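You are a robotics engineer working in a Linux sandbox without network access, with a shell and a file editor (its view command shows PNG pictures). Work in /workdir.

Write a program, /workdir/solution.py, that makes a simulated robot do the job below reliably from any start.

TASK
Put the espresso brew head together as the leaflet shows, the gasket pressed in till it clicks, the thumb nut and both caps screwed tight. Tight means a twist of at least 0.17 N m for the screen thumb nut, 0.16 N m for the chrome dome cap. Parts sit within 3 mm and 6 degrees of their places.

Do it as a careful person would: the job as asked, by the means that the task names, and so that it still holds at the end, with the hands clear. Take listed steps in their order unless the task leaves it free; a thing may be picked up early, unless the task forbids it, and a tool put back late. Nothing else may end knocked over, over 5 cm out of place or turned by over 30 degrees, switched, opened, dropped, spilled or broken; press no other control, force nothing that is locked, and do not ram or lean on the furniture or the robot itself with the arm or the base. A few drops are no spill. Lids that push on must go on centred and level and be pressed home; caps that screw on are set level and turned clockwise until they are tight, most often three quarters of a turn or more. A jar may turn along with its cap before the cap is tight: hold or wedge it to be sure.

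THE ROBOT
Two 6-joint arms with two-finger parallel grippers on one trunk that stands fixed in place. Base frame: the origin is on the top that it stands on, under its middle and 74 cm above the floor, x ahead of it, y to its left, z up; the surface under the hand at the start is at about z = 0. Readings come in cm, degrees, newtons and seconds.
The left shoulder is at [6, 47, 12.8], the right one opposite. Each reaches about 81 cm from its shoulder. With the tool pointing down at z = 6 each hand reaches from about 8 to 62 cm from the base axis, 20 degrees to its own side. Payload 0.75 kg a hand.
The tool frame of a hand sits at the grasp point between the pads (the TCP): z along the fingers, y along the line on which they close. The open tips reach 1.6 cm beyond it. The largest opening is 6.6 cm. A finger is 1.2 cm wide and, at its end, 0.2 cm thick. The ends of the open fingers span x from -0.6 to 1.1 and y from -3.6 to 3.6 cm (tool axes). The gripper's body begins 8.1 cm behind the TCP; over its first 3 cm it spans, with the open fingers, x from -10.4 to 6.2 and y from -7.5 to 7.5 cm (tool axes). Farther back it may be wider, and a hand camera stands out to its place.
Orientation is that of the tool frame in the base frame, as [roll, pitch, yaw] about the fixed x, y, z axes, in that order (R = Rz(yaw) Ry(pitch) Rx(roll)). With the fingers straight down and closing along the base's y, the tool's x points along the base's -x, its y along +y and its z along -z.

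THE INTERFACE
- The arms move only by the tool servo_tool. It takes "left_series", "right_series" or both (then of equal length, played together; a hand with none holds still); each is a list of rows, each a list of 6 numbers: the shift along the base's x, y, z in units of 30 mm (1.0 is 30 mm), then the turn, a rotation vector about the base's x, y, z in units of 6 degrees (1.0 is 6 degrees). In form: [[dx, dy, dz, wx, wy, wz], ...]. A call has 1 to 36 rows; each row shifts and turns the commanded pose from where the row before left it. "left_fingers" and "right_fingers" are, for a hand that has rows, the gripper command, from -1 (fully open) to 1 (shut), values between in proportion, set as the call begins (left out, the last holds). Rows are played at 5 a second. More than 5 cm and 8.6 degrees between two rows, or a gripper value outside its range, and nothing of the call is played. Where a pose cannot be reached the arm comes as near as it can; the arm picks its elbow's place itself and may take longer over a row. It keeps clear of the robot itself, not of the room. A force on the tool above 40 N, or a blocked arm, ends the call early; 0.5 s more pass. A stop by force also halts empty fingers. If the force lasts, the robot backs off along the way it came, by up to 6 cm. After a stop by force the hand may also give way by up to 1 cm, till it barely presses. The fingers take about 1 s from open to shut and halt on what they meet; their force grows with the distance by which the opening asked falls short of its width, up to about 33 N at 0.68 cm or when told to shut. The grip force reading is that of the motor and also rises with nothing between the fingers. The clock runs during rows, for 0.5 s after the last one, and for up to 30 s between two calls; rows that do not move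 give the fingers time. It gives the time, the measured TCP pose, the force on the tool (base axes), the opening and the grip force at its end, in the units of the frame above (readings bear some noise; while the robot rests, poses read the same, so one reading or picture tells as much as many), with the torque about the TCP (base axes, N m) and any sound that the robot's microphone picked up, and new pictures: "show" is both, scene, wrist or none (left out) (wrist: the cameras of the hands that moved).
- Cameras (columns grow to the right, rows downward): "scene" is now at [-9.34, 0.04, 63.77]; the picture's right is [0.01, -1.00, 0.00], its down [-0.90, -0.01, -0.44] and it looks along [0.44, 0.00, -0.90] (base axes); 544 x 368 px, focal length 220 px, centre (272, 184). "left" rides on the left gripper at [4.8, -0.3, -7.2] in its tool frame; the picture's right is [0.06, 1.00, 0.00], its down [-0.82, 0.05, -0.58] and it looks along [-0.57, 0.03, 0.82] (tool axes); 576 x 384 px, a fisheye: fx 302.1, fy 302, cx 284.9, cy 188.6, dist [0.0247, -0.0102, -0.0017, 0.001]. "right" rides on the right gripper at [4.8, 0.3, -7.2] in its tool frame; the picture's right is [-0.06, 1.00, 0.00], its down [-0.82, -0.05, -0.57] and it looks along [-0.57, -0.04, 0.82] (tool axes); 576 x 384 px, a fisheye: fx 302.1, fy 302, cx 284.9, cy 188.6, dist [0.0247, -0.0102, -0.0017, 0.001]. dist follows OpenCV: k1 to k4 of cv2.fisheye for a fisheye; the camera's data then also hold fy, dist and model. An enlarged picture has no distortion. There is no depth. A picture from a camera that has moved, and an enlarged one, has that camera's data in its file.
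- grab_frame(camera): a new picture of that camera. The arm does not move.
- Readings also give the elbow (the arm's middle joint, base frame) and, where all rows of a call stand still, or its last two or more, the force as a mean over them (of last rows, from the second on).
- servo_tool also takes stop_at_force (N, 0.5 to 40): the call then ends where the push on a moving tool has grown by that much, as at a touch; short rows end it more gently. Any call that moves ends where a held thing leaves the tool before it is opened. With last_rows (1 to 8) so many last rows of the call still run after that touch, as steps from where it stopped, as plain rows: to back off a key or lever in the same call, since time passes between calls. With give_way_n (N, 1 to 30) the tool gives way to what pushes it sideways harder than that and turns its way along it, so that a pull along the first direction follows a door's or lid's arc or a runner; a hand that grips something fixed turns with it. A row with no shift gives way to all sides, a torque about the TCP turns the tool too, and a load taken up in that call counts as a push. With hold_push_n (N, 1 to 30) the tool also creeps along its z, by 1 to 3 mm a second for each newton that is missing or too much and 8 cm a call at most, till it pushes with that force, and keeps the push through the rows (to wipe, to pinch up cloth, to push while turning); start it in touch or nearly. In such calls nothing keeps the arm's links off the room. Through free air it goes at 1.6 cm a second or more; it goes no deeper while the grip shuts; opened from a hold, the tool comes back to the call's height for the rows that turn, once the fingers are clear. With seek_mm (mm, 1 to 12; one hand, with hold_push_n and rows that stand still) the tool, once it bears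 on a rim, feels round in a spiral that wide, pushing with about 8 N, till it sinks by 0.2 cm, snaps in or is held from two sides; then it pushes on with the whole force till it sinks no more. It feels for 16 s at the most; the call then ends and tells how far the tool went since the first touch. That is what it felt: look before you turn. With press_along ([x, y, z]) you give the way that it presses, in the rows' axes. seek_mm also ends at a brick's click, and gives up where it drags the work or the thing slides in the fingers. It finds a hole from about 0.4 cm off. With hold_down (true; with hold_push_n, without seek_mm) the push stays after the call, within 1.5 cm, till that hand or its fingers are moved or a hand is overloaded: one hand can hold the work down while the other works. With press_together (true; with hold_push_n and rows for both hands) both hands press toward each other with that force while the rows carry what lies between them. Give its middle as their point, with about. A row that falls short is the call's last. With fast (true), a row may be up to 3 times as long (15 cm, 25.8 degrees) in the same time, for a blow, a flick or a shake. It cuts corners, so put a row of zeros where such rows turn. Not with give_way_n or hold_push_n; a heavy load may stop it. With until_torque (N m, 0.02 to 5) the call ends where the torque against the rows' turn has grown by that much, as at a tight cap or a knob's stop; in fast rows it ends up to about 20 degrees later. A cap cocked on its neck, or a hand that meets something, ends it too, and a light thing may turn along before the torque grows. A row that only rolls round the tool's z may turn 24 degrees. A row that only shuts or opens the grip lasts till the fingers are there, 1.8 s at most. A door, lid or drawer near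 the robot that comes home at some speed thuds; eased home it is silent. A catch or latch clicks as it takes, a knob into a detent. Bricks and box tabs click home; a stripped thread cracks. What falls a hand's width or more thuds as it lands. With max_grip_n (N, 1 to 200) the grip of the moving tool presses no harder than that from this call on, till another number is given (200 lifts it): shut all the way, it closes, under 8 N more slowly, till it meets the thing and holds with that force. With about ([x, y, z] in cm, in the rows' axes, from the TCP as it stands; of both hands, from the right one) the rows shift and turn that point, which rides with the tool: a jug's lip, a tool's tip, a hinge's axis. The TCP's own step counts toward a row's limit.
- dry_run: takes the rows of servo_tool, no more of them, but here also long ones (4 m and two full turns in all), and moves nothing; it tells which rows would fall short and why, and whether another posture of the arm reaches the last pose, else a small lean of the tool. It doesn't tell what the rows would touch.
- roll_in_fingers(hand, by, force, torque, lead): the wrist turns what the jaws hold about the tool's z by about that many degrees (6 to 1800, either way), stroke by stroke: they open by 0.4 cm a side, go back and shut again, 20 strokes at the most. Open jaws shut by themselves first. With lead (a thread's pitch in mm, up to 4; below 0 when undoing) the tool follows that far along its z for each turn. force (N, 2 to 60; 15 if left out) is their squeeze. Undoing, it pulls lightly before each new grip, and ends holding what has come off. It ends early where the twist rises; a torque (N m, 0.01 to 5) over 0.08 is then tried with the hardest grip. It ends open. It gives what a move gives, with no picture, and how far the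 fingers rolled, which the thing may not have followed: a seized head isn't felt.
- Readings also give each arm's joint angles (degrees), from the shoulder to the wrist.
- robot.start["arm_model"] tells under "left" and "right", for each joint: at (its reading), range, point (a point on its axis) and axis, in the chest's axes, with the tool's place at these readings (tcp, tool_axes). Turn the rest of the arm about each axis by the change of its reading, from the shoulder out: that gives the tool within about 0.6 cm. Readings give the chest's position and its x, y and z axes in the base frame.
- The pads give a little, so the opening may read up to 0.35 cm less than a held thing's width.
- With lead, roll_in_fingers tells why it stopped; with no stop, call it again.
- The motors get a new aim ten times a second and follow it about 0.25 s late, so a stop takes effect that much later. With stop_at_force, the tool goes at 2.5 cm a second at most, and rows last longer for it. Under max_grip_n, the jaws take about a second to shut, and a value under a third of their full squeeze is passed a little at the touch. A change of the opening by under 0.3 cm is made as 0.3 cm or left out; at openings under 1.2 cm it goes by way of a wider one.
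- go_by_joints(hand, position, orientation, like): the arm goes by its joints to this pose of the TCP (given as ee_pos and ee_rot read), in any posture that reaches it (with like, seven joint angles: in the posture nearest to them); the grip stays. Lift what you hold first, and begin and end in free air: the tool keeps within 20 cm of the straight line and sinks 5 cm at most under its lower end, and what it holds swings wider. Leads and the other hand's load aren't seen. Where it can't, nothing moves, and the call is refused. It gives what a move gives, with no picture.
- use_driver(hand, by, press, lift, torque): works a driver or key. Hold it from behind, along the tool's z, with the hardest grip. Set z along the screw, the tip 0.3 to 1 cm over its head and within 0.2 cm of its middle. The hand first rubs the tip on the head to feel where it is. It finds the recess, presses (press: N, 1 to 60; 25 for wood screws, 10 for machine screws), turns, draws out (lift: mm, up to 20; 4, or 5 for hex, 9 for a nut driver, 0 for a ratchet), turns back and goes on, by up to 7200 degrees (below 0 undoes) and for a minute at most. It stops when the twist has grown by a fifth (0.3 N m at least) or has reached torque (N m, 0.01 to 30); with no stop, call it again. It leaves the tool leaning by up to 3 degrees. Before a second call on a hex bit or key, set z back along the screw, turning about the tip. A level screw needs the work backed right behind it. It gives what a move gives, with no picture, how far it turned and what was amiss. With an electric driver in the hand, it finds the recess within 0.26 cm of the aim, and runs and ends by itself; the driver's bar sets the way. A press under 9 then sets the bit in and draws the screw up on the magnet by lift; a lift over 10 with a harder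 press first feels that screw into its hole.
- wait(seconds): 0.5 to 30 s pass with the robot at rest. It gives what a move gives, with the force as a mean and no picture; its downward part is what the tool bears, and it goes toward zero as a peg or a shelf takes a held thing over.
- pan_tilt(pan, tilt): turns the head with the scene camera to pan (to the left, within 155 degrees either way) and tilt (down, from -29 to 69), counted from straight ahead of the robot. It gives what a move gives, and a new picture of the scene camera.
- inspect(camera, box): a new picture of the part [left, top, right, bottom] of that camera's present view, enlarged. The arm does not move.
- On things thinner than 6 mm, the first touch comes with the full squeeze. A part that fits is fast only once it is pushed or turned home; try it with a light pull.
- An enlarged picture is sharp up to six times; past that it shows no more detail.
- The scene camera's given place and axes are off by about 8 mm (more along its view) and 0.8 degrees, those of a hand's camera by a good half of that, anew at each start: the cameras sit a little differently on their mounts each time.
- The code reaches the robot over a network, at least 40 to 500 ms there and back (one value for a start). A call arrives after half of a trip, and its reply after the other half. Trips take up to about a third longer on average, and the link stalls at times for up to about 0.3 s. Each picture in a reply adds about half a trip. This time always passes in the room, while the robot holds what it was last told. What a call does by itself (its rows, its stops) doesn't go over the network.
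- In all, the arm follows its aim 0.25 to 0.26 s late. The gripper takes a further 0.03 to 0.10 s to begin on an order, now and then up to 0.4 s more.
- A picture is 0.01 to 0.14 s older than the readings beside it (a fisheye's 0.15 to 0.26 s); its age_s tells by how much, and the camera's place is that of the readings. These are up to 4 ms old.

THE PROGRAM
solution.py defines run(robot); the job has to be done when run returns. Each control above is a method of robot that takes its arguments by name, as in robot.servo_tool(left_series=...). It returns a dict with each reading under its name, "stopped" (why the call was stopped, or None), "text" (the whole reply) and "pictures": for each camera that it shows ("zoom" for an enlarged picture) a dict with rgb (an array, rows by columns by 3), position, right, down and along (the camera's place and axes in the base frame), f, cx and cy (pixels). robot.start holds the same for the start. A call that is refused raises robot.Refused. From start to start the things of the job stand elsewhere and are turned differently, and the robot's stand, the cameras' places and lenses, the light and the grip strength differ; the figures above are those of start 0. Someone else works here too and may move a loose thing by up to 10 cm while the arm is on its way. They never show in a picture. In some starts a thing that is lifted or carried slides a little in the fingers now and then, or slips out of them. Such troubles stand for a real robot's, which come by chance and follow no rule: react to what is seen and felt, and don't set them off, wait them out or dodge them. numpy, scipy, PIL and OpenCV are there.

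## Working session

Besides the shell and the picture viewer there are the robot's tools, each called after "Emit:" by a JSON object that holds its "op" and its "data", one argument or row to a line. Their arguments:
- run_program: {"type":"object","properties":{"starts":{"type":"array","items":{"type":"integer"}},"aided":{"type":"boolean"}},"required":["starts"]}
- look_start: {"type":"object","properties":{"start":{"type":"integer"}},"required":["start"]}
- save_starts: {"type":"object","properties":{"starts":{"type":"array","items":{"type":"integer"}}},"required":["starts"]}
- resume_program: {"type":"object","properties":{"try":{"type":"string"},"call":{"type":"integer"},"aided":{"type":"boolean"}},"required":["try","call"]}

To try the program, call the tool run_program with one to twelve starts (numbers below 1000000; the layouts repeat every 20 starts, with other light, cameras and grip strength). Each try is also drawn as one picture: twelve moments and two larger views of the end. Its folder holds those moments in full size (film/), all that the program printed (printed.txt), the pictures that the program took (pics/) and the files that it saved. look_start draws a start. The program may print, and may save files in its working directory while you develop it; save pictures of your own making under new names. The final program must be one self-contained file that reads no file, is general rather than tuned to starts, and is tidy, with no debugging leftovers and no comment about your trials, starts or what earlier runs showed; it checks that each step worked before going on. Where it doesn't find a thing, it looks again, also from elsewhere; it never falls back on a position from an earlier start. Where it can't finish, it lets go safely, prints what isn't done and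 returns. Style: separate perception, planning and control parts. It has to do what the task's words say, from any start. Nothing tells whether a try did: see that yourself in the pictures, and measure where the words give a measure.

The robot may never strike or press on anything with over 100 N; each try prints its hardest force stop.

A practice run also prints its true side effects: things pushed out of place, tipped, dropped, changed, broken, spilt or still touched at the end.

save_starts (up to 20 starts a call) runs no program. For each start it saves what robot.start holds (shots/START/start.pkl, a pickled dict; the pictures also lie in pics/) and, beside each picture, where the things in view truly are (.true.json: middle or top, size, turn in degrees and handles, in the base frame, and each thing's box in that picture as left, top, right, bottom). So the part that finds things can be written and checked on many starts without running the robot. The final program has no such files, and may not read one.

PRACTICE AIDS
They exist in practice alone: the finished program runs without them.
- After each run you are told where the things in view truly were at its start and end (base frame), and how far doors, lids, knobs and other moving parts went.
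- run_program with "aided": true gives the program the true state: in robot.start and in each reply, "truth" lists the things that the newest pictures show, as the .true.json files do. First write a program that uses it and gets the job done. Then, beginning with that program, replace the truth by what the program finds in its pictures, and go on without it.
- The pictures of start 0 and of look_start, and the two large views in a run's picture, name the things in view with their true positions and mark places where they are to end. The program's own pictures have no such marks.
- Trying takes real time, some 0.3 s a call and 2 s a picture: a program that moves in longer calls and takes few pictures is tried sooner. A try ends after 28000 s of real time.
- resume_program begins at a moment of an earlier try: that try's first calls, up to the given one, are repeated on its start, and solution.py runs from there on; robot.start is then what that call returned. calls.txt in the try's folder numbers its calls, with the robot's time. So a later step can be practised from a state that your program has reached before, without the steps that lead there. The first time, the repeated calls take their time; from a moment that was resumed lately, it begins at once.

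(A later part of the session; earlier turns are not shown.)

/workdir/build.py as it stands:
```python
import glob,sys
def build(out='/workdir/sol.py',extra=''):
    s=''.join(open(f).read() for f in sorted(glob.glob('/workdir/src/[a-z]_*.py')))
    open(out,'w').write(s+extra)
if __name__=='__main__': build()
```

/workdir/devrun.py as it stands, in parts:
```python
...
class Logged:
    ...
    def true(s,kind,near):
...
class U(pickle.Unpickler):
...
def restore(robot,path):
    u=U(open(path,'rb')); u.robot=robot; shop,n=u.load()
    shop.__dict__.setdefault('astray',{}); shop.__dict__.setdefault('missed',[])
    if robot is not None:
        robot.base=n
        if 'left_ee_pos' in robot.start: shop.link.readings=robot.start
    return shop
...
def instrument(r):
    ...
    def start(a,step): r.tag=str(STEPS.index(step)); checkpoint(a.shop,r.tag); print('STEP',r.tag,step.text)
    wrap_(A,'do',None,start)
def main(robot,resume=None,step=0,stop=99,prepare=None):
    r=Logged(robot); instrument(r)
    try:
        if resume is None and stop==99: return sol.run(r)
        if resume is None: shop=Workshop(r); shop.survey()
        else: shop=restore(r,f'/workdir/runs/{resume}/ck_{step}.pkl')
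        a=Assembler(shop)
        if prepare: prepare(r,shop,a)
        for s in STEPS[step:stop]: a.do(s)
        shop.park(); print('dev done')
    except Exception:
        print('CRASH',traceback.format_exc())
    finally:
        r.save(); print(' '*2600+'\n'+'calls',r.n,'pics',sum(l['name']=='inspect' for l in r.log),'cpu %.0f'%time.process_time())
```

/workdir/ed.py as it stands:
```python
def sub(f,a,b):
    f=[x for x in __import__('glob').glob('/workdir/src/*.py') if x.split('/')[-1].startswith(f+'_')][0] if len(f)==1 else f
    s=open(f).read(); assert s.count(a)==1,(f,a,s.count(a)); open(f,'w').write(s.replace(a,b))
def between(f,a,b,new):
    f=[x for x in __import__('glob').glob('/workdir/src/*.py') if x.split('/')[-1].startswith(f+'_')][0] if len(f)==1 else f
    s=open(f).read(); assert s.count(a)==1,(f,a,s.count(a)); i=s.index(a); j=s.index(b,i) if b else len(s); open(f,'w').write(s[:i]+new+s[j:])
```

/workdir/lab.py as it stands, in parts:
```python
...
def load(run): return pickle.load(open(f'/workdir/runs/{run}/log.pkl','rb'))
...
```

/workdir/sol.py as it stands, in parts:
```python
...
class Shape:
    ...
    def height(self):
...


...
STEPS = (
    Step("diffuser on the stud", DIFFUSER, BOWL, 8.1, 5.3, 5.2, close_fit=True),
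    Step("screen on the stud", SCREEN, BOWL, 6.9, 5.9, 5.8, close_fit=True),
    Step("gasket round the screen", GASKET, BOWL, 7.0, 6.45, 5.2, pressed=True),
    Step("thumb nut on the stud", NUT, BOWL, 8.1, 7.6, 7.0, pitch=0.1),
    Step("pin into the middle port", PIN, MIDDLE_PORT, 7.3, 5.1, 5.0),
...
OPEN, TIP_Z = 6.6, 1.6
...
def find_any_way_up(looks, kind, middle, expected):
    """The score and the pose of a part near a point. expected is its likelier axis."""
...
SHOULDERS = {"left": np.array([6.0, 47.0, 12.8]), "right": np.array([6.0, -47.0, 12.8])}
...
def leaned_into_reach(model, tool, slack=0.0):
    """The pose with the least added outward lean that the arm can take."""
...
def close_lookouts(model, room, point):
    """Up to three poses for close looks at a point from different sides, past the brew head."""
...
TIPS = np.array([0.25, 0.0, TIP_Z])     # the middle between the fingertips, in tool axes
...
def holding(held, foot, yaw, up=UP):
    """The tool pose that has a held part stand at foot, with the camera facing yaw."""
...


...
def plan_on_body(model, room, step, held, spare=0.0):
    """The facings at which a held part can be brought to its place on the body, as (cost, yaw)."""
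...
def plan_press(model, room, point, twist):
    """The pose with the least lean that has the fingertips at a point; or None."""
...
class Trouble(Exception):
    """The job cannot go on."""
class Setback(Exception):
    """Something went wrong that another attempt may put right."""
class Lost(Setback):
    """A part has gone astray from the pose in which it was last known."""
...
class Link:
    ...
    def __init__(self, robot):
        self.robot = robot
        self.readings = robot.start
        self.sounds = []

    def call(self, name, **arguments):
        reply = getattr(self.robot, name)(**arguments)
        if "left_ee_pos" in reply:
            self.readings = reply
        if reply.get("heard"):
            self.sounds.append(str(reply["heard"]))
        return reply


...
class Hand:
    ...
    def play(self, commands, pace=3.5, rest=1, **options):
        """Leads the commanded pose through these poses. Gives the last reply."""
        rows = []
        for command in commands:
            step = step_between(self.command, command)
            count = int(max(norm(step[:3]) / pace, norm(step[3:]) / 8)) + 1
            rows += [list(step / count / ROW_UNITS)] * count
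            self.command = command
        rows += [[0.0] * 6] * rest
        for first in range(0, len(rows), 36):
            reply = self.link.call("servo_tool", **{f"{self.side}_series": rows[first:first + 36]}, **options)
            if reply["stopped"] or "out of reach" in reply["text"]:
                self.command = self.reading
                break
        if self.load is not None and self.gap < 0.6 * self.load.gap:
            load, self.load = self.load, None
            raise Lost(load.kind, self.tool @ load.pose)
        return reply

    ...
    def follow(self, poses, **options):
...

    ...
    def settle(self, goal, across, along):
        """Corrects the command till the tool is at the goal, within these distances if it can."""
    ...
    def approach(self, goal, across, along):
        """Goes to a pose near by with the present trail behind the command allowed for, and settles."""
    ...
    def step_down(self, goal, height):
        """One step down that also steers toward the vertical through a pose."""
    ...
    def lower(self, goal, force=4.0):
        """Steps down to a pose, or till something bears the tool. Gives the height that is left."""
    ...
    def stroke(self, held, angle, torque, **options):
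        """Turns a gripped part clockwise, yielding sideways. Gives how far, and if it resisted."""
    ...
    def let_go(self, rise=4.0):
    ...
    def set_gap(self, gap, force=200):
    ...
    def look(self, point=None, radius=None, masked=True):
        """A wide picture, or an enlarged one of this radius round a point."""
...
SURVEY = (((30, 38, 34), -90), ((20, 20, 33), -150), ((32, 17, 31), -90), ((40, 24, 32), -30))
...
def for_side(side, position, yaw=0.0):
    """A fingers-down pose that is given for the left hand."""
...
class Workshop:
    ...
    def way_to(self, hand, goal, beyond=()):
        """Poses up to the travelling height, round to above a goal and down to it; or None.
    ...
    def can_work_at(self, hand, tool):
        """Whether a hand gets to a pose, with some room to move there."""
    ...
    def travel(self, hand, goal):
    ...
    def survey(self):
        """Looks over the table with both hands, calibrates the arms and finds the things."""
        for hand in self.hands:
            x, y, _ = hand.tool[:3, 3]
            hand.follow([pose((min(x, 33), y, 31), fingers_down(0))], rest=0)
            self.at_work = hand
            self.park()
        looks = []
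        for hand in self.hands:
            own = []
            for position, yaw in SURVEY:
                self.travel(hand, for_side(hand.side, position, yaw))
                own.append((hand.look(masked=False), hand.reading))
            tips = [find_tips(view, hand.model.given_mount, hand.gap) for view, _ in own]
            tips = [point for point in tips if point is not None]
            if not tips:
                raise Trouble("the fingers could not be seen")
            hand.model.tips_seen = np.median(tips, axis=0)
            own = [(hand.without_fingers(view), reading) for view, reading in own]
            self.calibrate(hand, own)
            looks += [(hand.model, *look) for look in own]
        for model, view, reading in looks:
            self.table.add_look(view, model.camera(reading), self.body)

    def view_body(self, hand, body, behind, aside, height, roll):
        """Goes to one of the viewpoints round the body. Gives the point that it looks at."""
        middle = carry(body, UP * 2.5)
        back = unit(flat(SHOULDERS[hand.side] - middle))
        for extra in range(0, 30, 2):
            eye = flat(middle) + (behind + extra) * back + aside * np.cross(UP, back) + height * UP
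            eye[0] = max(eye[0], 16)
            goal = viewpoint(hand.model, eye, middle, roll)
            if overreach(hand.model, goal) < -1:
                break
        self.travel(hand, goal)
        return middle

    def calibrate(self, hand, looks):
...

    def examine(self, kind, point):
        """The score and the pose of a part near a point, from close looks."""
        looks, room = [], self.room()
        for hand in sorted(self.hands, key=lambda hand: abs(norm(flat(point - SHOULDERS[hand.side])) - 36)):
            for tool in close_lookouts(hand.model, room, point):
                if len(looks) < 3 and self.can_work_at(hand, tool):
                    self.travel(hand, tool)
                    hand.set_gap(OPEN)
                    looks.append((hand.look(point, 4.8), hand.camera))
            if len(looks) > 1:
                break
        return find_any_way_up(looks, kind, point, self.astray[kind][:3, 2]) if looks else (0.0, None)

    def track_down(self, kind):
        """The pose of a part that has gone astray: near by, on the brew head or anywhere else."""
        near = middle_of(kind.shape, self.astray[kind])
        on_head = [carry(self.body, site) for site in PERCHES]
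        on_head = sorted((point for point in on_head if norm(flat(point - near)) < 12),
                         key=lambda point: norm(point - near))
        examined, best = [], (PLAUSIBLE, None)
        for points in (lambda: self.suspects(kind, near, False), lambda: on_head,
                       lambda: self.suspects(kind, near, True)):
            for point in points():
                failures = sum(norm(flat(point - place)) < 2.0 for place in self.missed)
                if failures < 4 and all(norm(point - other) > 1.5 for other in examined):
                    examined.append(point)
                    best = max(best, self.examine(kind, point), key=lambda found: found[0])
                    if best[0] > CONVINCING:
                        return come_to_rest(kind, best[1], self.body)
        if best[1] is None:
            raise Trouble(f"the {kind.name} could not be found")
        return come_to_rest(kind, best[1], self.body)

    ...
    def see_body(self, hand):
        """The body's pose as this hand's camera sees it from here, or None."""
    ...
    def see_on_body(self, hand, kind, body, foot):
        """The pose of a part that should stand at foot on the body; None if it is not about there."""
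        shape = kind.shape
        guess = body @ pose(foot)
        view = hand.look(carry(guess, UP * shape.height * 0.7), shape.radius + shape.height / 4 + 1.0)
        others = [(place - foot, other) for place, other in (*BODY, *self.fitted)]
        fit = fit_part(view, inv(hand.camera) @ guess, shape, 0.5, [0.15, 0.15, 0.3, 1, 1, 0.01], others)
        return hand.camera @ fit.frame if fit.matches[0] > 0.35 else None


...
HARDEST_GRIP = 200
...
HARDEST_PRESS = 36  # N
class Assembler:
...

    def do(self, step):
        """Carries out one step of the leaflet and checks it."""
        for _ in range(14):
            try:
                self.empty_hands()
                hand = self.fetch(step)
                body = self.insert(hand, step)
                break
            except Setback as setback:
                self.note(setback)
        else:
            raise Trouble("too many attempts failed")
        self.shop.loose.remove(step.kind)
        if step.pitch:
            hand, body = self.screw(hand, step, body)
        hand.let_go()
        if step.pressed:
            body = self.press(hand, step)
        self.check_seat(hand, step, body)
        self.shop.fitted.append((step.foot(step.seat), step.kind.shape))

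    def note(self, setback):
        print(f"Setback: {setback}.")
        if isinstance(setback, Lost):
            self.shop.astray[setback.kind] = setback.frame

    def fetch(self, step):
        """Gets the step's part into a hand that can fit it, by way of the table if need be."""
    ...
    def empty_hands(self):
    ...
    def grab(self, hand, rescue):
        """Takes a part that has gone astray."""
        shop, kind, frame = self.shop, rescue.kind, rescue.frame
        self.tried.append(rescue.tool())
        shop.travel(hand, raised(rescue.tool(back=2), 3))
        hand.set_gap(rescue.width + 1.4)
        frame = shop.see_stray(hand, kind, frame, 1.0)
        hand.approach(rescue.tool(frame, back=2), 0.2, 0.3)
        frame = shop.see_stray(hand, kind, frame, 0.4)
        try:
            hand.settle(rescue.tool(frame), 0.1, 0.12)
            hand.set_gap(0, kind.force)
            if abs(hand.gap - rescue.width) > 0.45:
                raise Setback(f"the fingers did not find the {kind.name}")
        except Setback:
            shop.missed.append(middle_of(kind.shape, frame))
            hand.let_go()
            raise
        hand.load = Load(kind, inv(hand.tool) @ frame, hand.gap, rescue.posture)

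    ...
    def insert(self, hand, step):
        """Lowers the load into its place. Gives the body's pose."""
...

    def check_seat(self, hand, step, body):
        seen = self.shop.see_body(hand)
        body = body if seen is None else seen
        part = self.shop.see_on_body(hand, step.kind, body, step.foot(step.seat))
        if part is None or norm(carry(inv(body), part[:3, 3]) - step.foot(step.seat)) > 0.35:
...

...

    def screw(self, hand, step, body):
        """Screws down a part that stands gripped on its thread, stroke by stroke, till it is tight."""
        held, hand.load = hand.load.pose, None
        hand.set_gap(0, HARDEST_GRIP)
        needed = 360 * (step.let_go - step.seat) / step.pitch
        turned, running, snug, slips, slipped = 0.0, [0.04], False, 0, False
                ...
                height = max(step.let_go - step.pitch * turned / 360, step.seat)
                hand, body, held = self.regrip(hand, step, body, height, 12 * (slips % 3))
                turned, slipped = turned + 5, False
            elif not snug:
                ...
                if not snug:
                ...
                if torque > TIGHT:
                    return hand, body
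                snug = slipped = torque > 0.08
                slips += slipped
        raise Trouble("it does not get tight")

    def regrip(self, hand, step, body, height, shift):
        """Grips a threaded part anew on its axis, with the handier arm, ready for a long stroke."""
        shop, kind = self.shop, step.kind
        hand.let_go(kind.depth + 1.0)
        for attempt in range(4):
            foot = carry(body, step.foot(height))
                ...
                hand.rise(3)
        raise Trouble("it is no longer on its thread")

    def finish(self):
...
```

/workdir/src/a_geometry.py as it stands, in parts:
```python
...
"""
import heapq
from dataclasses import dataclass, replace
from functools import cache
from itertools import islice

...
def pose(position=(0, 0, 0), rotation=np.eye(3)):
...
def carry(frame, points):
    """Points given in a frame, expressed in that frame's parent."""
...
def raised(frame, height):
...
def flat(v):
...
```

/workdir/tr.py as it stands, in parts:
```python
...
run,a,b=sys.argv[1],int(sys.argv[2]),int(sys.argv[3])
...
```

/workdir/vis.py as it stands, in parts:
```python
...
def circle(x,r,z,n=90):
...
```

```bash
cd /workdir; cat tr.py | head -20; python3 - <<'EOF'
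import pickle,numpy as np
L=pickle.load(open('runs/038_start56/log.pkl','rb'))
for l in L:
    if 116<=l['n']<=125 or 169<=l['n']<=177 or 231<=l['n']<=238:
        s=l['state']; a=l['args']
        rows=a.get('left_series')
        print(l['n'],l['name'],l['tag'][:40],None if rows is None else (np.array(rows).sum(0)*[3,3,3,6,6,6]).round(2),s['left_ee_pos'],s['left_contact_force'],s['left_finger_gap'],s['left_gripper_force'],l['reply'].get('stopped'))
EOF
```

```text
from lab import *
run,a,b=sys.argv[1],int(sys.argv[2]),int(sys.argv[3])
for l in load(R(run)):
    if a<=l['n']<=b:
        k=l['args']; r=l['reply']
        if l['name']!='servo_tool':
            print(l['n'],l['name'],l['tag'][:40],*[f"{t['name'][-6:]}{t['centre']}t{t['tilt']}" for t in r.get('truth',[]) if len(sys.argv)>4 and any(w in t['name'] for w in sys.argv[4:])]); continue
        h='left' if 'left_series' in k else 'right'; rows=np.array(k[h+'_series']).sum(0)*[3,3,3,6,6,6]
        print(l['n'],l['tag'].split('<',1)[-1][:18].ljust(18),h[0],np.round(rows,1),r[h+'_ee_pos'],np.round(r[h+'_ee_rot']).astype(int),'F',np.round(r.get(h+'_mean force',r[h+'_contact_force']),1),'T',r[h+'_torque'][2],'g',r[h+'_finger_gap'],r[h+'_gripper_force'],(r['stopped'] or '')[:30],r.get('heard',''))
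116 inspect 0 look<see_stray<grab<retrieve<fetch<do None [27.16, -5.82, 6.22] [0.2, 0.3, 1.7] 5.4 0.0 None
117 servo_tool 0 play<nudge<settle<grab<retrieve<fetch< [ 0.4  -0.25 -1.93  0.12  0.04  0.03] [27.61, -6.1, 4.43] [0.6, -1.1, 2.1] 5.4 0.0 None
118 servo_tool 0 play<nudge<settle<grab<retrieve<fetch< [ 0.    0.   -0.32  0.18  0.09  0.02] [27.52, -5.84, 3.68] [-1.5, 4.4, -0.5] 5.4 0.1 None
119 servo_tool 0 play<nudge<settle<grab<retrieve<fetch< [ 0.08 -0.23  0.35 -0.2  -0.05  0.05] [27.58, -5.89, 3.76] [-1.0, 5.2, 0.0] 5.4 0.1 None
120 servo_tool 0 play<nudge<settle<grab<retrieve<fetch< [ 0.03 -0.18  0.28 -0.2  -0.05 -0.07] [27.72, -6.2, 4.26] [-2.4, 5.9, -0.7] 5.4 0.2 None
121 servo_tool 0 play<nudge<settle<grab<retrieve<fetch< [-0.1   0.09 -0.17 -0.02  0.01 -0.11] [27.63, -6.26, 4.26] [-0.5, 0.1, 1.3] 5.4 0.0 None
122 servo_tool 0 play<nudge<settle<grab<retrieve<fetch< [-0.02  0.15 -0.17  0.   -0.05  0.06] [27.63, -6.28, 4.12] [0.9, -2.2, 1.3] 5.4 0.0 None
123 servo_tool 0 play<nudge<settle<grab<retrieve<fetch< [-0.02  0.17 -0.04  0.05 -0.03  0.11] [27.59, -6.03, 3.53] [2.0, -4.3, -0.2] 5.4 0.0 None
124 servo_tool 0 play<set_gap<let_go<grab<retrieve<fetc [0. 0. 0. 0. 0. 0.] [27.61, -6.0, 3.5] [0.2, -1.3, -0.7] 6.59 0.1 None
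125 servo_tool 0 play<follow<rise<let_go<grab<retrieve< [-0.01  0.    4.12 -0.02  0.01 -0.09] [27.57, -5.73, 6.21] [-0.2, -0.9, -2.0] 6.59 0.1 None
169 inspect 0 look<see_stray<grab<retrieve<fetch<do None [27.07, -5.85, 6.02] [0.5, -0.4, 1.4] 5.4 0.0 None
170 servo_tool 0 play<nudge<settle<grab<retrieve<fetch< [ 0.47 -0.23 -1.74  0.07 -0.03  0.12] [27.71, -5.99, 4.18] [-0.4, 1.4, 2.3] 5.4 0.1 None
171 servo_tool 0 play<nudge<settle<grab<retrieve<fetch< [-0.1  -0.1  -0.09 -0.01  0.09 -0.1 ] [27.73, -5.99, 3.98] [-0.1, -0.2, 0.9] 5.4 0.1 None
172 servo_tool 0 play<nudge<settle<grab<retrieve<fetch< [-0.12 -0.1   0.09 -0.02  0.05 -0.14] [27.6, -5.98, 3.9] [-0.6, 2.5, 0.6] 5.4 0.1 None
173 servo_tool 0 play<nudge<settle<grab<retrieve<fetch< [-0.01 -0.11  0.16 -0.11  0.04 -0.04] [27.54, -5.96, 3.93] [-1.3, 6.4, 0.1] 5.4 0.1 None
174 servo_tool 0 play<nudge<settle<grab<retrieve<fetch< [ 0.05 -0.13  0.13 -0.24  0.02 -0.03] [27.38, -6.09, 3.99] [-1.8, 5.1, 0.5] 5.4 0.0 None
175 servo_tool 0 play<nudge<settle<grab<retrieve<fetch< [ 0.19 -0.01  0.08 -0.15 -0.16  0.13] [27.44, -6.22, 4.04] [-1.7, 4.7, 0.0] 5.4 0.0 None
176 servo_tool 0 play<nudge<settle<grab<retrieve<fetch< [ 0.13  0.11  0.04 -0.01 -0.13  0.04] [27.51, -6.18, 4.04] [-1.8, 3.1, 0.2] 5.4 0.0 None
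177 servo_tool 0 play<set_gap<grab<retrieve<fetch<do [0. 0. 0. 0. 0. 0.] [27.62, -6.16, 4.05] [-1.5, 2.6, 0.3] 3.94 24.2 None
231 servo_tool 0 play<set_gap<take<fetch<do [0. 0. 0. 0. 0. 0.] [31.64, 44.51, 2.08] [2.2, -0.4, 2.6] 3.94 24.7 None
232 inspect 0 look<see_load<take<fetch<do None [31.64, 44.51, 2.08] [2.2, -0.4, 2.6] 3.94 24.7 None
233 dry_run 0 would_clear<way_to<can_work_at<find_ro [-13.14 -44.87  -0.08  -0.27  -0.47 -70.51] [31.64, 44.51, 2.08] [2.2, -0.4, 2.6] 3.94 24.7 None
234 dry_run 0 would_clear<way_to<travel<put_down<han [-13.15 -44.27   3.24  -0.29  -0.45 -70.57] [31.64, 44.51, 2.08] [2.2, -0.4, 2.6] 3.94 24.7 None
235 servo_tool 0 play<follow<travel<put_down<hand_over< [-13.15 -44.27   3.24  -0.29  -0.45 -70.57] [31.43, 44.31, 12.55] [-0.5, 0.7, -2.0] 2.73 0.0 stopped in row 4 (left hand): the held thing left the tool; the commanded pose is now the measured one
236 dry_run 0 would_clear<way_to<can_work_at<find_ro [  0.16  -0.38 -10.83   0.37  -0.89  -0.26] [31.43, 44.31, 12.55] [-0.5, 0.7, -2.0] 2.73 0.0 None
237 servo_tool 0 play<follow<travel<put_down<empty_hand [ 0.2   0.2  -7.47  0.29 -0.94 -0.35] [31.76, 44.44, 5.35] [1.6, 0.4, 0.9] 0.0 24.9 None
238 dry_run 0 would_clear<way_to<tour<suspects<<lamb [-4.03  0.26 18.1  -0.43 -0.56 -0.3 ] [31.76, 44.44, 5.35] [1.6, 0.4, 0.9] 0.0 24.9 None
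```

```bash
cd /workdir; python3 - <<'EOF'
import pickle,glob,collections
c=collections.Counter(); s=collections.Counter()
for f in glob.glob('runs/03[3-8]*/log.pkl'):
    for l in pickle.load(open(f,'rb')):
        r=l['reply']
        if r.get('heard'): c[(str(r['heard']),l['tag'].split('<')[-3:][0] if 0 else ('press' in l['tag']))]+=1
        if r.get('stopped'):
            import re
            s[re.sub(r'[-\d.]+','#',r['stopped'])[:130]]+=1
print(c); [print(v,k) for k,v in s.items()]
EOF
cat src/c_edges.py | sed -n 1,140p
```

```text
Counter({('thud', False): 47, ('snap', True): 21})
29 stopped in row # (right hand): the torque grew by the amount asked; the commanded pose is now the measured one
3 stopped in row # (left hand): the held thing left the tool; the commanded pose is now the measured one
8 stopped in row # (left hand): it sank and bears again, or is held from two sides; the commanded pose is now the measured one
23 stopped in row # (left hand): the torque grew by the amount asked; the commanded pose is now the measured one
3 stopped in row # (right hand): the held thing left the tool; the commanded pose is now the measured one
3 stopped in row # (right hand): it sank and bears again, or is held from two sides; the commanded pose is now the measured one


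# ======================================================================================
# Perception: laying models over pictures
# ======================================================================================


class View:
    """An enlarged, undistorted picture. Its methods take points in the camera's own axes."""

    def __init__(self, picture):
        self.image = cv2.GaussianBlur(picture["rgb"].astype(np.float32), (0, 0), 0.7)
        self.focal = picture["f"]
        self.centre = np.array([picture["cx"], picture["cy"]]) - 0.5
        self.free = np.ones(self.image.shape[:2], np.uint8)     # 0 where the hand is in the way
        self.free[[0, -1]] = self.free[:, [0, -1]] = 0

    def pixels(self, points):
        return points[..., :2] / np.maximum(points[..., 2:], 0.05) * self.focal + self.centre

    def rays(self, pixels):
        slopes = (np.asarray(pixels, float) - self.centre) / self.focal
        return np.concatenate([slopes, np.ones_like(slopes[..., :1])], axis=-1)

    def sample(self, pixels, layer=None):
        layer = self.image if layer is None else layer
        grid = pixels.astype(np.float32).reshape(len(pixels), -1, 2)
        values = cv2.remap(layer, grid, None, cv2.INTER_LINEAR, borderMode=cv2.BORDER_REPLICATE)
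        return values.reshape(pixels.shape[:-1] + layer.shape[2:])

    def shows(self, pixels):
        return self.sample(pixels, self.free) > 0

    def cover(self, corners, margin=0.0):
        """Marks the picture as blocked behind a convex solid, grown by a margin."""
        corners = (corners[:, None] + box_corners(*[(-margin, margin)] * 3)).reshape(-1, 3)
        hull = cv2.convexHull(np.clip(self.pixels(corners), -3e4, 3e4).astype(np.int32))
        cv2.fillConvexPoly(self.free, hull, 0)


# An outline is an N x 3 x 3 array: for each sample its point, the edge's direction there and
# the direction out of the material.

def straight_edge(start, end, outward, count):
    points = np.linspace(start, end, count)
    directions = unit(np.subtract(end, start)), np.asarray(outward, float)
    return np.stack([points, *(np.broadcast_to(d, points.shape) for d in directions)], axis=1)


def round_edge(radius, height):
    angles = np.linspace(0, 2 * np.pi, int(24 + 20 * radius), endpoint=False)
    outward = np.c_[np.cos(angles), np.sin(angles), 0 * angles]
    return np.stack([radius * outward + UP * height, np.cross(UP, outward), outward], axis=1)


def shifted(outline, shift):
    return outline + np.outer([1, 0, 0], shift)


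def behind_drums(points, eye, drums, margin=-0.03):
    """Which points an eye cannot see for the upright cylinders of a shape."""
    hidden = np.zeros(len(points), bool)
    ray = eye - points
    climb = np.where(np.abs(ray[:, 2]) < 1e-6, 1e-6, ray[:, 2])
    nearest = -(points[:, :2] * ray[:, :2]).sum(1) / np.maximum((ray[:, :2] ** 2).sum(1), 1e-9)
    for radius, bottom, top in drums:
        ends = (np.array([[bottom - margin], [top + margin]]) - points[:, 2]) / climb
        along = np.clip(nearest, *np.maximum(np.sort(ends, axis=0), 0))
        passes = norm(points[:, :2] + along[:, None] * ray[:, :2], axis=1) < radius + margin
        hidden |= passes & (ends.max(0) > 0)
    return hidden


def coil_outline(shape, eye):
    """A coil's silhouette, inside and out; the edges between its turns are too alike to be used."""
    radius, bottom, top = shape.drums[0]
    rings = np.concatenate([round_edge(radius - shape.wire, z)
                            for z in np.linspace(bottom + shape.wire, top - shape.wire, 9)])
    core, along = rings[:, 0], rings[:, 1]
    across = unit(np.cross(along, eye - core))
    outline = np.concatenate([np.stack([core + shape.wire * side, along, side], axis=1)
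                              for side in (across, -across)])
    beside = outline[:, 0] + 0.04 * outline[:, 2]
    passes = norm(np.cross(core - beside[:, None], unit(beside - eye)[:, None]), axis=-1).min(1)
    return outline[passes > shape.wire + 0.02]


def round_outline(shape, eye):
    """The rims and flanks of a round thing that an eye sees."""
    if shape.wire:
        return coil_outline(shape, eye)
    edges = [round_edge(*rim) for rim in shape.rims + shape.foot]
    for radius, bottom, top in shape.drums:
        if norm(eye[:2]) > 1.3 * radius:
            spread = np.degrees(np.arccos(radius / norm(eye[:2])))
            count = 2 + int(8 * (top - bottom) * norm(unit(eye)[:2]))
            for side in (towards(heading(eye) - spread), towards(heading(eye) + spread)):
                edges.append(straight_edge(radius * side + UP * (bottom + 0.1),
                                           radius * side + UP * (top - 0.1), side, count))
    outline = np.concatenate(edges) if edges else np.zeros((0, 3, 3))
    return outline[~behind_drums(outline[:, 0], eye, shape.drums)]


def board_outline(eye):
    """The board's silhouette against the table."""
    edges = []
    for axis, sign in ((0, -1), (0, 1), (1, -1), (1, 1)):
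        outward, along = np.eye(3)[axis] * sign, np.eye(3)[1 - axis] * (BOARD[1 - axis] - 0.5)
        middle = outward * BOARD[axis] + UP * (0.08 if eye @ outward > BOARD[axis] else BOARD[2])
        edges.append(straight_edge(middle - along, middle + along, outward, 40))
    return np.concatenate(edges)


def unhidden(outline, eye, things):
    """What an eye sees of an outline past round things, given as (place, shape)."""
    for place, shape in things:
        outline = outline[~behind_drums(outline[:, 0] - place, eye - place, shape.drums)]
    return outline


def body_outline(eye, fitted=()):
    """The edges of the bowl, the ports and the parts fitted to them, given as (place, shape)."""
    things = [*BODY, *fitted]
    edges = [shifted(round_outline(replace(shape, foot=()), eye - place), place)
             for place, shape in things if not shape.wire]
    return unhidden(np.concatenate(edges), eye, things)


# A finger tapers toward its tip. Each of its faces: place at the tip, slope per cm back.
OPEN, TIP_Z = 6.6, 1.6
FINGER_FAR, FINGER_NEAR = (-0.21, -0.342), (0.78, 0.209)
FINGER_INNER, FINGER_OUTER = (0.0, 0.091), (0.197, 0.415)


def finger_point(x_face, y_face, back, half_gap):
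    y = abs(half_gap) + y_face[0] + y_face[1] * back
    return np.array([x_face[0] + x_face[1] * back, np.copysign(y, half_gap), TIP_Z - back])


def finger_corners(half_gap, length=5.5):
```

```bash
cd /workdir; cp -r src tmp/bk/src_038; cat > /tmp/e.py <<'EOF'
from ed import *
sub('a','import heapq\n','import heapq\nfrom contextlib import suppress\n')
sub('h','''        self.sounds = []
''','''        self.heard_click = False
''')
sub('h','''        if reply.get("heard"):
            self.sounds.append(str(reply["heard"]))
''','''        self.heard_click |= any(sound in str(reply.get("heard")) for sound in ("click", "snap"))
''')
sub('h','''        if self.load is not None and self.gap < 0.6 * self.load.gap:
''','''        if self.load is not None and (self.gap < 0.6 * self.load.gap or "left the tool" in reply["text"]):
''')
sub('i','''            for position, yaw in SURVEY:
                self.travel(hand, for_side(hand.side, position, yaw))
                own.append((hand.look(masked=False), hand.reading))
''','''            for position, yaw in SURVEY:
                with suppress(Setback):
                    self.travel(hand, for_side(hand.side, position, yaw))
                    own.append((hand.look(masked=False), hand.reading))
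''')
sub('i','''        self.travel(hand, goal)
        return middle
''','''        with suppress(Setback):     # a look from near there will do
            self.travel(hand, goal)
        return middle
''')
between('i','    def examine(self, kind, point):','    def track_down(','''    def circle(self, point):
        """Takes a hand to look closely at a point from several sides. Yields it at each."""
        room, count = self.room(), 0
        for hand in sorted(self.hands, key=lambda hand: abs(norm(flat(point - SHOULDERS[hand.side])) - 36)):
            for tool in close_lookouts(hand.model, room, point):
                if count < 3 and self.can_work_at(hand, tool):
                    self.travel(hand, tool)
                    hand.set_gap(OPEN)
                    count += 1
                    yield hand
            if count > 1:
                break

    def examine(self, kind, point):
        """The score and the pose of a part near a point, from close looks."""
        looks = [(hand.look(point, 4.8), hand.camera) for hand in self.circle(point)]
        return find_any_way_up(looks, kind, point, self.astray[kind][:3, 2]) if looks else (0.0, None)

''')
sub('i','''        return hand.camera @ fit.frame if fit.matches[0] > 0.35 else None
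''','''        return hand.camera @ fit.frame if fit.matches[0] > 0.4 else None

    def see_in_place(self, hand, step, highest):
        """Whether a hand sees the step's part in its place, its foot between its seat and this height."""
        body = self.see_body(hand)
        foot = step.foot((step.seat + highest) / 2)
        part = None if body is None else self.see_on_body(hand, step.kind, body, foot)
        if part is None:
            return False
        off = carry(inv(body), part[:3, 3]) - foot
        doubt = 0.7 if step.kind.shape.wire else 0.35
        return norm(off[:2]) < 0.45 and abs(off[2]) < doubt + (highest - step.seat) / 2

    def book(self, step):
        """Notes that a step is done."""
        self.loose.remove(step.kind)
        self.astray.pop(step.kind, None)
        self.fitted.append((step.foot(step.seat), step.kind.shape))
''')
between('j','    def do(self, step):','    def note(','''    def do(self, step):
        """Carries out one step of the leaflet and checks it."""
        shop = self.shop
        for _ in range(14):
            try:
                self.empty_hands()
                body = shop.body if self.lies_in_place(step) else self.insert(self.fetch(step), step)
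                # Till it has been seen in its seat, the part counts as astray near there.
                shop.astray[step.kind] = body @ pose(step.foot(step.let_go))
                if step.pitch:
                    self.screw(shop.at_work, step, body)
                shop.at_work.let_go()
                if step.pressed:
                    self.press(shop.at_work, step)
                self.check_seat(step)
                shop.book(step)
                return
            except Setback as setback:
                self.note(setback)
        raise Trouble("too many attempts failed")

''')
between('j','    def check_seat(','    def screw(','''    def lies_in_place(self, step):
        """Whether the step's part, gone astray, proves to be where the fingers would have left it."""
        shop = self.shop
        top = carry(shop.body, step.foot(step.seat + step.kind.shape.height))
        if step.kind not in shop.astray or norm(flat(shop.astray[step.kind][:3, 3] - top)) > 4:
            return False
        return sum(shop.see_in_place(hand, step, step.let_go) for hand in shop.circle(top)) > 1

    def check_seat(self, step):
        shop = self.shop
        top = carry(shop.body, step.foot(step.seat + step.kind.shape.height))
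        if not any(shop.see_in_place(hand, step, step.seat) for hand in chain([shop.at_work], shop.circle(top))):
            raise Setback(f"the {step.kind.name} does not sit in its place")

    def press(self, hand, step):
        """Presses a ring home with both fingertips, till it clicks."""
        shop, link = self.shop, self.shop.link
        top = step.foot(step.seat + step.kind.shape.height)
        for twist in (0, 60, -60, 30):
            tool = plan_press(hand.model, shop.room(), carry(shop.body, top), twist)
            if link.heard_click or tool is None:
                continue
            shop.travel(hand, leaned_into_reach(hand.model, raised(tool, 4)))
            hand.set_gap(2 * abs(step.kind.axis[1]) - 0.16)
            body = shop.see_body(hand)
            if body is None:
                continue
            goal = pose(carry(body, top) - carry(tool, TIPS)) @ tool
            hand.approach(raised(goal, 0.9), 0.07, 0.25)
            if hand.lower(raised(goal, -0.5)) < 0.5 + 0.25:
                for _ in range(25):
                    if link.heard_click or hand.push > HARDEST_PRESS or hand.step_down(goal, 0.3)["stopped"]:
                        break
            hand.follow([raised(goal, 3)], pace=1.0)
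        if not link.heard_click:
            raise Setback(f"the {step.kind.name} did not click")

''')
sub('a','from itertools import islice','from itertools import chain, islice')
sub('j','''        """Screws down a part that stands gripped on its thread, stroke by stroke, till it is tight."""
        held, hand.load = hand.load.pose, None
        hand.set_gap(0, HARDEST_GRIP)
''','''        """Screws down a part that stands on its thread, stroke by stroke, till it is tight."""
        if hand.load is None:
            hand, body, held = self.regrip(None, step, body, step.let_go, 0)
        else:
            held, hand.load = hand.load.pose, None
            hand.set_gap(0, HARDEST_GRIP)
''')
sub('j','''                hand, body, held = self.regrip(hand, step, body, height, 12 * (slips % 3))
''','''                hand.let_go(step.kind.depth + 1.0)
                hand, body, held = self.regrip(hand, step, body, height, 12 * (slips % 3))
''')
sub('j','''                    return hand, body
''','''                    return
''')
sub('j','''        raise Trouble("it does not get tight")
''','''        hand.let_go()
        raise Setback(f"the {step.kind.name} does not get tight")
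''')
sub('j','''        """Grips a threaded part anew on its axis, with the handier arm, ready for a long stroke."""
        shop, kind = self.shop, step.kind
        hand.let_go(kind.depth + 1.0)
''','''        """Grips a threaded part on its axis, with the handier arm, ready for a long stroke.

        hand is the one that is open just above the part, if there is one.
        """
        shop, kind = self.shop, step.kind
''')
sub('j','''        raise Trouble("it is no longer on its thread")
''','''        raise Setback(f"the {kind.name} could not be gripped on its thread")
''')
sub('j','''            hand.settle(rescue.tool(frame), 0.1, 0.12)
''','''            hand.settle(rescue.tool(frame), 0.12, 0.2)
''')
sub('devrun.py',"""    shop.__dict__.setdefault('astray',{})""","""    shop.link.__dict__.setdefault('heard_click',bool(getattr(shop.link,'sounds',0) and len(shop.fitted)>2)); shop.__dict__.setdefault('astray',{})""")
sub('devrun.py',"def main(robot,resume=None,step=0,stop=99,prepare=None):\n    r=Logged(robot); instrument(r)\n",'''def inject(r,chance,steps=range(9),mode=None):
    """test of the recovery: opens the fingers somewhere on the way"""
    rng=np.random.default_rng(int(abs(r.start['left_ee_pos'][0]*1000+r.start['right_ee_pos'][1]*7000))); seen=set(); old=Assembler.hover
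    def hover(a,hand,step):
        k=STEPS.index(step); shop=a.shop
        if k in seen: return old(a,hand,step)
        seen.add(k)
        if k not in steps or rng.uniform()>chance: return old(a,hand,step)
        how=mode or rng.choice(['way','way','way','hover'])
        if how=='way':
            yaws=plan_on_body(hand.model,shop.room(),step,hand.load.pose)
            if not yaws: return old(a,hand,step)
            goal=leaned_into_reach(hand.model,holding(hand.load.pose,carry(shop.body,step.foot(max(step.entry+2.3,10.6))),yaws[0][1]))
            way=shop.way_to(hand,goal); n=max(1,int(len(way)*rng.uniform(0.0,1.0)))
            hand.follow(way[:n],rest=0); rest=way[n:n+2]
        else: old(a,hand,step); rest=[]
        load,hand.load=hand.load,None; at=hand.tool@load.pose
        hand.follow(rest,rest=4,**{hand.side+'_fingers':-1.0}); hand.set_gap(0,15)
        r.wait(seconds=2)
        print(' %d INJECT'%r.n,how,step.kind.name,at[:3,3]); r.grab_frame(camera='scene'); print('     lies',r.true(step.kind,at[:3,3]))
        raise Lost(load.kind,at)
    Assembler.hover=hover
def main(robot,resume=None,step=0,stop=99,prepare=None,drops=None):
    r=Logged(robot); instrument(r)
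    if drops: inject(r,*drops)
''')
EOF
PYTHONPATH=. python3 /tmp/e.py && python3 build.py && python3 -c "import sol" && cat > solution.py <<'EOF'
import sys; sys.path.insert(0,'/workdir')
import devrun
def run(robot): devrun.main(robot,drops=(0.4,))
EOF
cat rep.py
```

```text
import sys,glob,re
pat=re.compile(r'^(?!  \d+ (part|load|body|onbody|lowered|stroke|pressed|tighten)| \d+ take|== CK|STEP|calls|\s*$)|SETBACK|RELAY|NONE|None|LOST')
for d in sorted(sum((glob.glob(f'runs/{a.replace("_","_start") if "_" in a else a+"_*"}') for a in sys.argv[1:]),[])):
    L=open(d+'/printed.txt').read().split('\n'); print('##',d[5:],' '.join(re.search(r'tighten (\S+)',l)[1] for l in L if ' tighten ' in l and '!!' not in l), '| lowered',' '.join(re.search(r'left (\S+)',l)[1] for l in L if 'lowered' in l))
    k=0;st=''
    for l in L:
        if l.startswith('STEP'): st=l.split()[1]
        if pat.search(l) and not l.startswith('The brew'):
            k+=1
            if k<=14: print(' ',st,re.sub(r'\s+',' ',l).replace('; the commanded pose is now the measured one','')[:150])
    if k>14: print('  ...',k)
```

Emit:
{"op": "run_program", "data": {
  "starts": [60,61,62,63,64,65],
  "aided": true
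}}

```text
start 60: the program ran to its end; ended at 1333 s after 750 calls; force stops 0; side effects: none; picture: runs/039_start60/film.png
truly, at the start (base frame, cm): brew head body middle [20.9, 5.8, 4.1], turned -103.0 degrees; brass diffuser middle [26.0, 27.3, 0.8], turned -55.0 degrees; shower screen middle [1.2, 27.9, 0.6], turned -77.0 degrees; brass valve pin middle [32.6, -4.3, 2.0], turned 72.0 degrees; valve spring middle [36.5, -27.5, 1.2], turned 90.0 degrees; blue jet filter middle [23.2, -25.7, 2.0], turned 155.0 degrees; group gasket middle [35.5, 37.5, 0.8], turned -24.0 degrees; screen thumb nut middle [7.7, 6.9, 0.7], turned 90.0 degrees; chrome dome cap middle [30.9, -24.3, 1.7], turned -39.0 degrees; chrome dome cap middle [11.4, -16.0, 1.7], turned 17.0 degrees; leaflet middle [51.6, 5.0, 13.3], turned -101.0 degrees
truly, at the end (base frame, cm): brew head body middle [20.9, 5.8, 4.1], turned -103.0 degrees; brass diffuser middle [22.2, 11.1, 6.0], turned -76.0 degrees; shower screen middle [22.1, 11.2, 6.4], turned -12.0 degrees; brass valve pin middle [20.4, 3.7, 7.0], turned 16.0 degrees; valve spring middle [20.4, 3.7, 7.8], turned 73.0 degrees; blue jet filter middle [19.1, -2.0, 7.0], turned 177.0 degrees; group gasket middle [22.1, 11.2, 6.0], turned -88.0 degrees; screen thumb nut middle [22.1, 11.2, 7.7], turned 83.0 degrees; chrome dome cap middle [20.4, 3.7, 8.3], turned 115.0 degrees; chrome dome cap middle [19.1, -2.0, 8.3], turned -123.0 degrees
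                                                                                                                                                                                                                                                                                                                                                                                                                                                                                                                                                                                                                                                                                                                                                                                                                                                                                                                                                                                                                                                                                                                                                                                                                                                                                                                                                                                                                                                                                                                                                                                                                                                                                                                                                                                                                                                                                                                                                                                                                                                                                                                                                                                                                                                                                                                                                                                                                                                                                                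                                                                        
calls 750 pics 133 cpu 152

start 61: the program ran to its end; ended at 545 s after 297 calls; force stops 0; side effects: none; picture: runs/039_start61/film.png
truly, at the start (base frame, cm): brew head body middle [28.9, -9.1, 4.1], turned -23.0 degrees; brass diffuser middle [12.6, 12.3, 0.8], turned 28.0 degrees; shower screen middle [43.8, 7.7, 0.6], turned 149.0 degrees; brass valve pin middle [10.8, -33.9, 2.0], turned 17.0 degrees; valve spring middle [42.9, -23.8, 1.2], turned 167.0 degrees; blue jet filter middle [6.4, -11.6, 2.0], turned -175.0 degrees; group gasket middle [28.5, 30.6, 0.8], turned 39.0 degrees; screen thumb nut middle [29.9, 17.2, 0.7], turned -101.0 degrees; chrome dome cap middle [16.7, -25.2, 1.7], turned 174.0 degrees; chrome dome cap middle [27.9, -24.3, 1.7], turned -143.0 degrees; leaflet middle [59.9, -18.3, 13.3], turned -95.0 degrees
truly, at the end (base frame, cm): brew head body middle [28.9, -9.1, 4.1], turned -23.0 degrees; brass diffuser middle [21.3, -7.2, 6.6], turned 124.0 degrees; shower screen middle [43.8, 7.7, 0.6], turned 149.0 degrees; brass valve pin middle [10.8, -33.9, 2.0], turned 17.0 degrees; valve spring middle [42.9, -23.8, 1.2], turned 167.0 degrees; blue jet filter middle [6.4, -11.6, 2.0], turned -175.0 degrees; group gasket middle [28.5, 30.6, 0.8], turned 39.0 degrees; screen thumb nut middle [29.9, 17.2, 0.7], turned -101.0 degrees; chrome dome cap middle [16.7, -25.2, 1.7], turned 174.0 degrees; chrome dome cap middle [27.9, -24.3, 1.7], turned -143.0 degrees
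                                                                                                                                                                                                                                                                                                                                                                                                                                                                                                                                                                                                                                                                                                                                                                                                                                                                                                                                                                                                                                                                                                                                                                                                                                                                                                                                                                                                                                                                                                                                                                                                                                                                                                                                                                                                                                                                                                                                                                                                                                                                                                                                                                                                                                                                                                                                                                                                                                                                                                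                                                                          
calls 297 pics 66 cpu 98

start 62: the program ran to its end; ended at 2122 s after 1110 calls; force stops 0; side effects: none; picture: runs/039_start62/film.png
truly, at the start (base frame, cm): brew head body middle [29.2, -5.3, 4.1], turned -132.0 degrees; brass diffuser middle [9.8, 10.2, 0.8], turned 113.0 degrees; shower screen middle [27.1, 21.5, 0.6], turned -47.0 degrees; brass valve pin middle [20.7, -41.0, 2.0], turned -132.0 degrees; valve spring middle [13.1, -25.6, 1.2], turned -179.0 degrees; blue jet filter middle [13.4, -18.4, 2.0], turned 157.0 degrees; group gasket middle [34.4, 32.2, 0.8], turned 67.0 degrees; screen thumb nut middle [15.4, 21.2, 0.7], turned 10.0 degrees; chrome dome cap middle [30.0, -26.9, 1.7], turned 52.0 degrees; chrome dome cap middle [8.1, -31.3, 1.7], turned 15.0 degrees; leaflet middle [59.0, -5.9, 13.3], turned -97.0 degrees
truly, at the end (base frame, cm): brew head body middle [29.2, -5.3, 4.1], turned -132.0 degrees; shower screen middle [32.9, -1.2, 6.4], turned -57.0 degrees; group gasket middle [32.9, -1.2, 6.0], turned 75.0 degrees; screen thumb nut middle [32.9, -1.2, 7.7], turned -176.0 degrees; chrome dome cap middle [23.9, -11.3, 8.3], turned 29.0 degrees; chrome dome cap middle [27.8, -6.9, 8.3], turned -76.0 degrees
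                                                                                                                                                                                                                                                                                                                                                                                                                                                                                                                                                                                                                                                                                                                                                                                                                                                                                                                                                                                                                                                                                                                                                                                                                                                                                                                                                                                                                                                                                                                                                                                                                                                                                                                                                                                                                                                                                                                                                                                                                                                                                                                                                                                                                                                                                                                                                                                                                                                                                                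                                                                       
calls 1110 pics 192 cpu 221

start 63: the program ran to its end; ended at 2913 s after 1651 calls; force stops 0; side effects: none; picture: runs/039_start63/film.png
truly, at the start (base frame, cm): brew head body middle [23.5, -1.2, 4.1], turned 24.0 degrees; brass diffuser middle [44.9, 22.2, 0.8], turned -90.0 degrees; shower screen middle [23.0, 29.9, 0.6], turned -40.0 degrees; brass valve pin middle [47.9, -28.8, 2.0], turned -157.0 degrees; valve spring middle [41.2, -19.4, 1.2], turned -130.0 degrees; blue jet filter middle [47.6, -10.7, 2.0], turned -165.0 degrees; group gasket middle [35.8, 28.6, 0.8], turned -96.0 degrees; screen thumb nut middle [37.1, 17.3, 0.7], turned 180.0 degrees; chrome dome cap middle [30.1, -39.8, 1.7], turned -47.0 degrees; chrome dome cap middle [19.7, -21.8, 1.7], turned 76.0 degrees; leaflet middle [63.3, -9.9, 13.3], turned -91.0 degrees
truly, at the end (base frame, cm): 
                                                                                                                                                                                                                                                                                                                                                                                                                                                                                                                                                                                                                                                                                                                                                                                                                                                                                                                                                                                                                                                                                                                                                                                                                                                                                                                                                                                                                                             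                                                                                                                                                                                                                                                                                                                                                                                                                                                                                                                                                                                                                                                                                                                                                                                                                                                                                                                                                                                                                                                                                                                          
calls 1651 pics 303 cpu 397

start 64: the program ran to its end; ended at 2021 s after 1148 calls; force stops 0; side effects: none; picture: runs/039_start64/film.png
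truly, at the start (base frame, cm): brew head body middle [28.8, -11.0, 4.1], turned -90.0 degrees; brass diffuser middle [38.2, 23.6, 0.8], turned -8.0 degrees; shower screen middle [22.6, 23.8, 0.6], turned -63.0 degrees; brass valve pin middle [48.0, -33.7, 2.0], turned 158.0 degrees; valve spring middle [41.9, -30.5, 1.2], turned 25.0 degrees; blue jet filter middle [12.0, -26.3, 2.0], turned 121.0 degrees; group gasket middle [27.3, 11.8, 0.8], turned 114.0 degrees; screen thumb nut middle [10.8, -0.5, 0.7], turned -118.0 degrees; chrome dome cap middle [40.7, -9.0, 1.7], turned 116.0 degrees; chrome dome cap middle [35.8, -40.5, 1.7], turned -115.0 degrees; leaflet middle [58.9, -4.5, 13.3], turned -103.0 degrees
truly, at the end (base frame, cm): brew head body middle [28.6, -11.1, 4.1], turned -89.0 degrees; brass diffuser middle [28.5, -5.6, 6.0], turned 57.0 degrees; shower screen middle [28.5, -5.7, 6.4], turned 178.0 degrees; brass valve pin middle [28.6, -13.3, 7.0], turned -47.0 degrees; valve spring middle [28.6, -13.4, 7.8], turned 124.0 degrees; group gasket middle [28.5, -5.6, 6.0], turned -41.0 degrees; screen thumb nut middle [28.5, -5.6, 7.7], turned -109.0 degrees; chrome dome cap middle [28.7, -19.1, 8.3], turned 123.0 degrees; chrome dome cap middle [28.6, -13.3, 8.3], turned -80.0 degrees
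                                                                                                                                                                                                                                                                                                                                                                                                                                                                                                                                                                                                                                                                                                                                                                                                                                                                                                                                                                                                                                                                                                                                                                                                                                                                                                                                                                                                                                                                                                                                                                                                                                                                                                                                                                                                                                                                                                                                                                                                                                                                                                                                                                                                                                                                                                                                                                                                                                                                                                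                                                                       
calls 1148 pics 213 cpu 226

start 65: the program ran to its end; ended at 1123 s after 602 calls; force stops 0; side effects: none; picture: runs/039_start65/film.png
truly, at the start (base frame, cm): brew head body middle [42.4, 0.9, 4.1], turned -91.0 degrees; brass diffuser middle [38.2, 29.3, 0.8], turned 82.0 degrees; shower screen middle [20.1, 35.2, 0.6], turned -149.0 degrees; brass valve pin middle [39.0, -36.6, 2.0], turned 63.0 degrees; valve spring middle [12.5, -35.9, 1.2], turned -20.0 degrees; blue jet filter middle [22.4, -16.1, 2.0], turned -85.0 degrees; group gasket middle [23.8, 21.1, 0.8], turned 71.0 degrees; screen thumb nut middle [59.9, 15.8, 0.7], turned -101.0 degrees; chrome dome cap middle [26.7, -10.2, 1.7], turned 116.0 degrees; chrome dome cap middle [44.1, -17.4, 1.7], turned 5.0 degrees; leaflet middle [66.4, -12.3, 13.3], turned -75.0 degrees
truly, at the end (base frame, cm): brew head body middle [42.2, 1.0, 4.1], turned -90.0 degrees; brass diffuser middle [42.2, 6.5, 6.0], turned 61.0 degrees; shower screen middle [42.1, 6.5, 6.4], turned 145.0 degrees; brass valve pin middle [50.2, -4.7, 0.8], turned -166.0 degrees; valve spring middle [12.5, -35.9, 1.2], turned -20.0 degrees; blue jet filter middle [22.4, -16.1, 2.0], turned -85.0 degrees; group gasket middle [42.1, 6.5, 6.0], turned 112.0 degrees; screen thumb nut middle [42.1, 6.5, 7.7], turned -148.0 degrees; chrome dome cap middle [26.7, -10.2, 1.7], turned 116.0 degrees; chrome dome cap middle [44.1, -17.4, 1.7], turned 5.0 degrees
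                                                                                                                                                                                                                                                                                                                                                                                                                                                                                                                                                                                                                                                                                                                                                                                                                                                                                                                                                                                                                                                                                                                                                                                                                                                                                                                                                                                                                                                                                                                                                                                                                                                                                                                                                                                                                                                                                                                                                                                                                                                                                                                                                                                                                                                                                                                                                                                                                                                                                                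                                                                        
calls 602 pics 115 cpu 122
```

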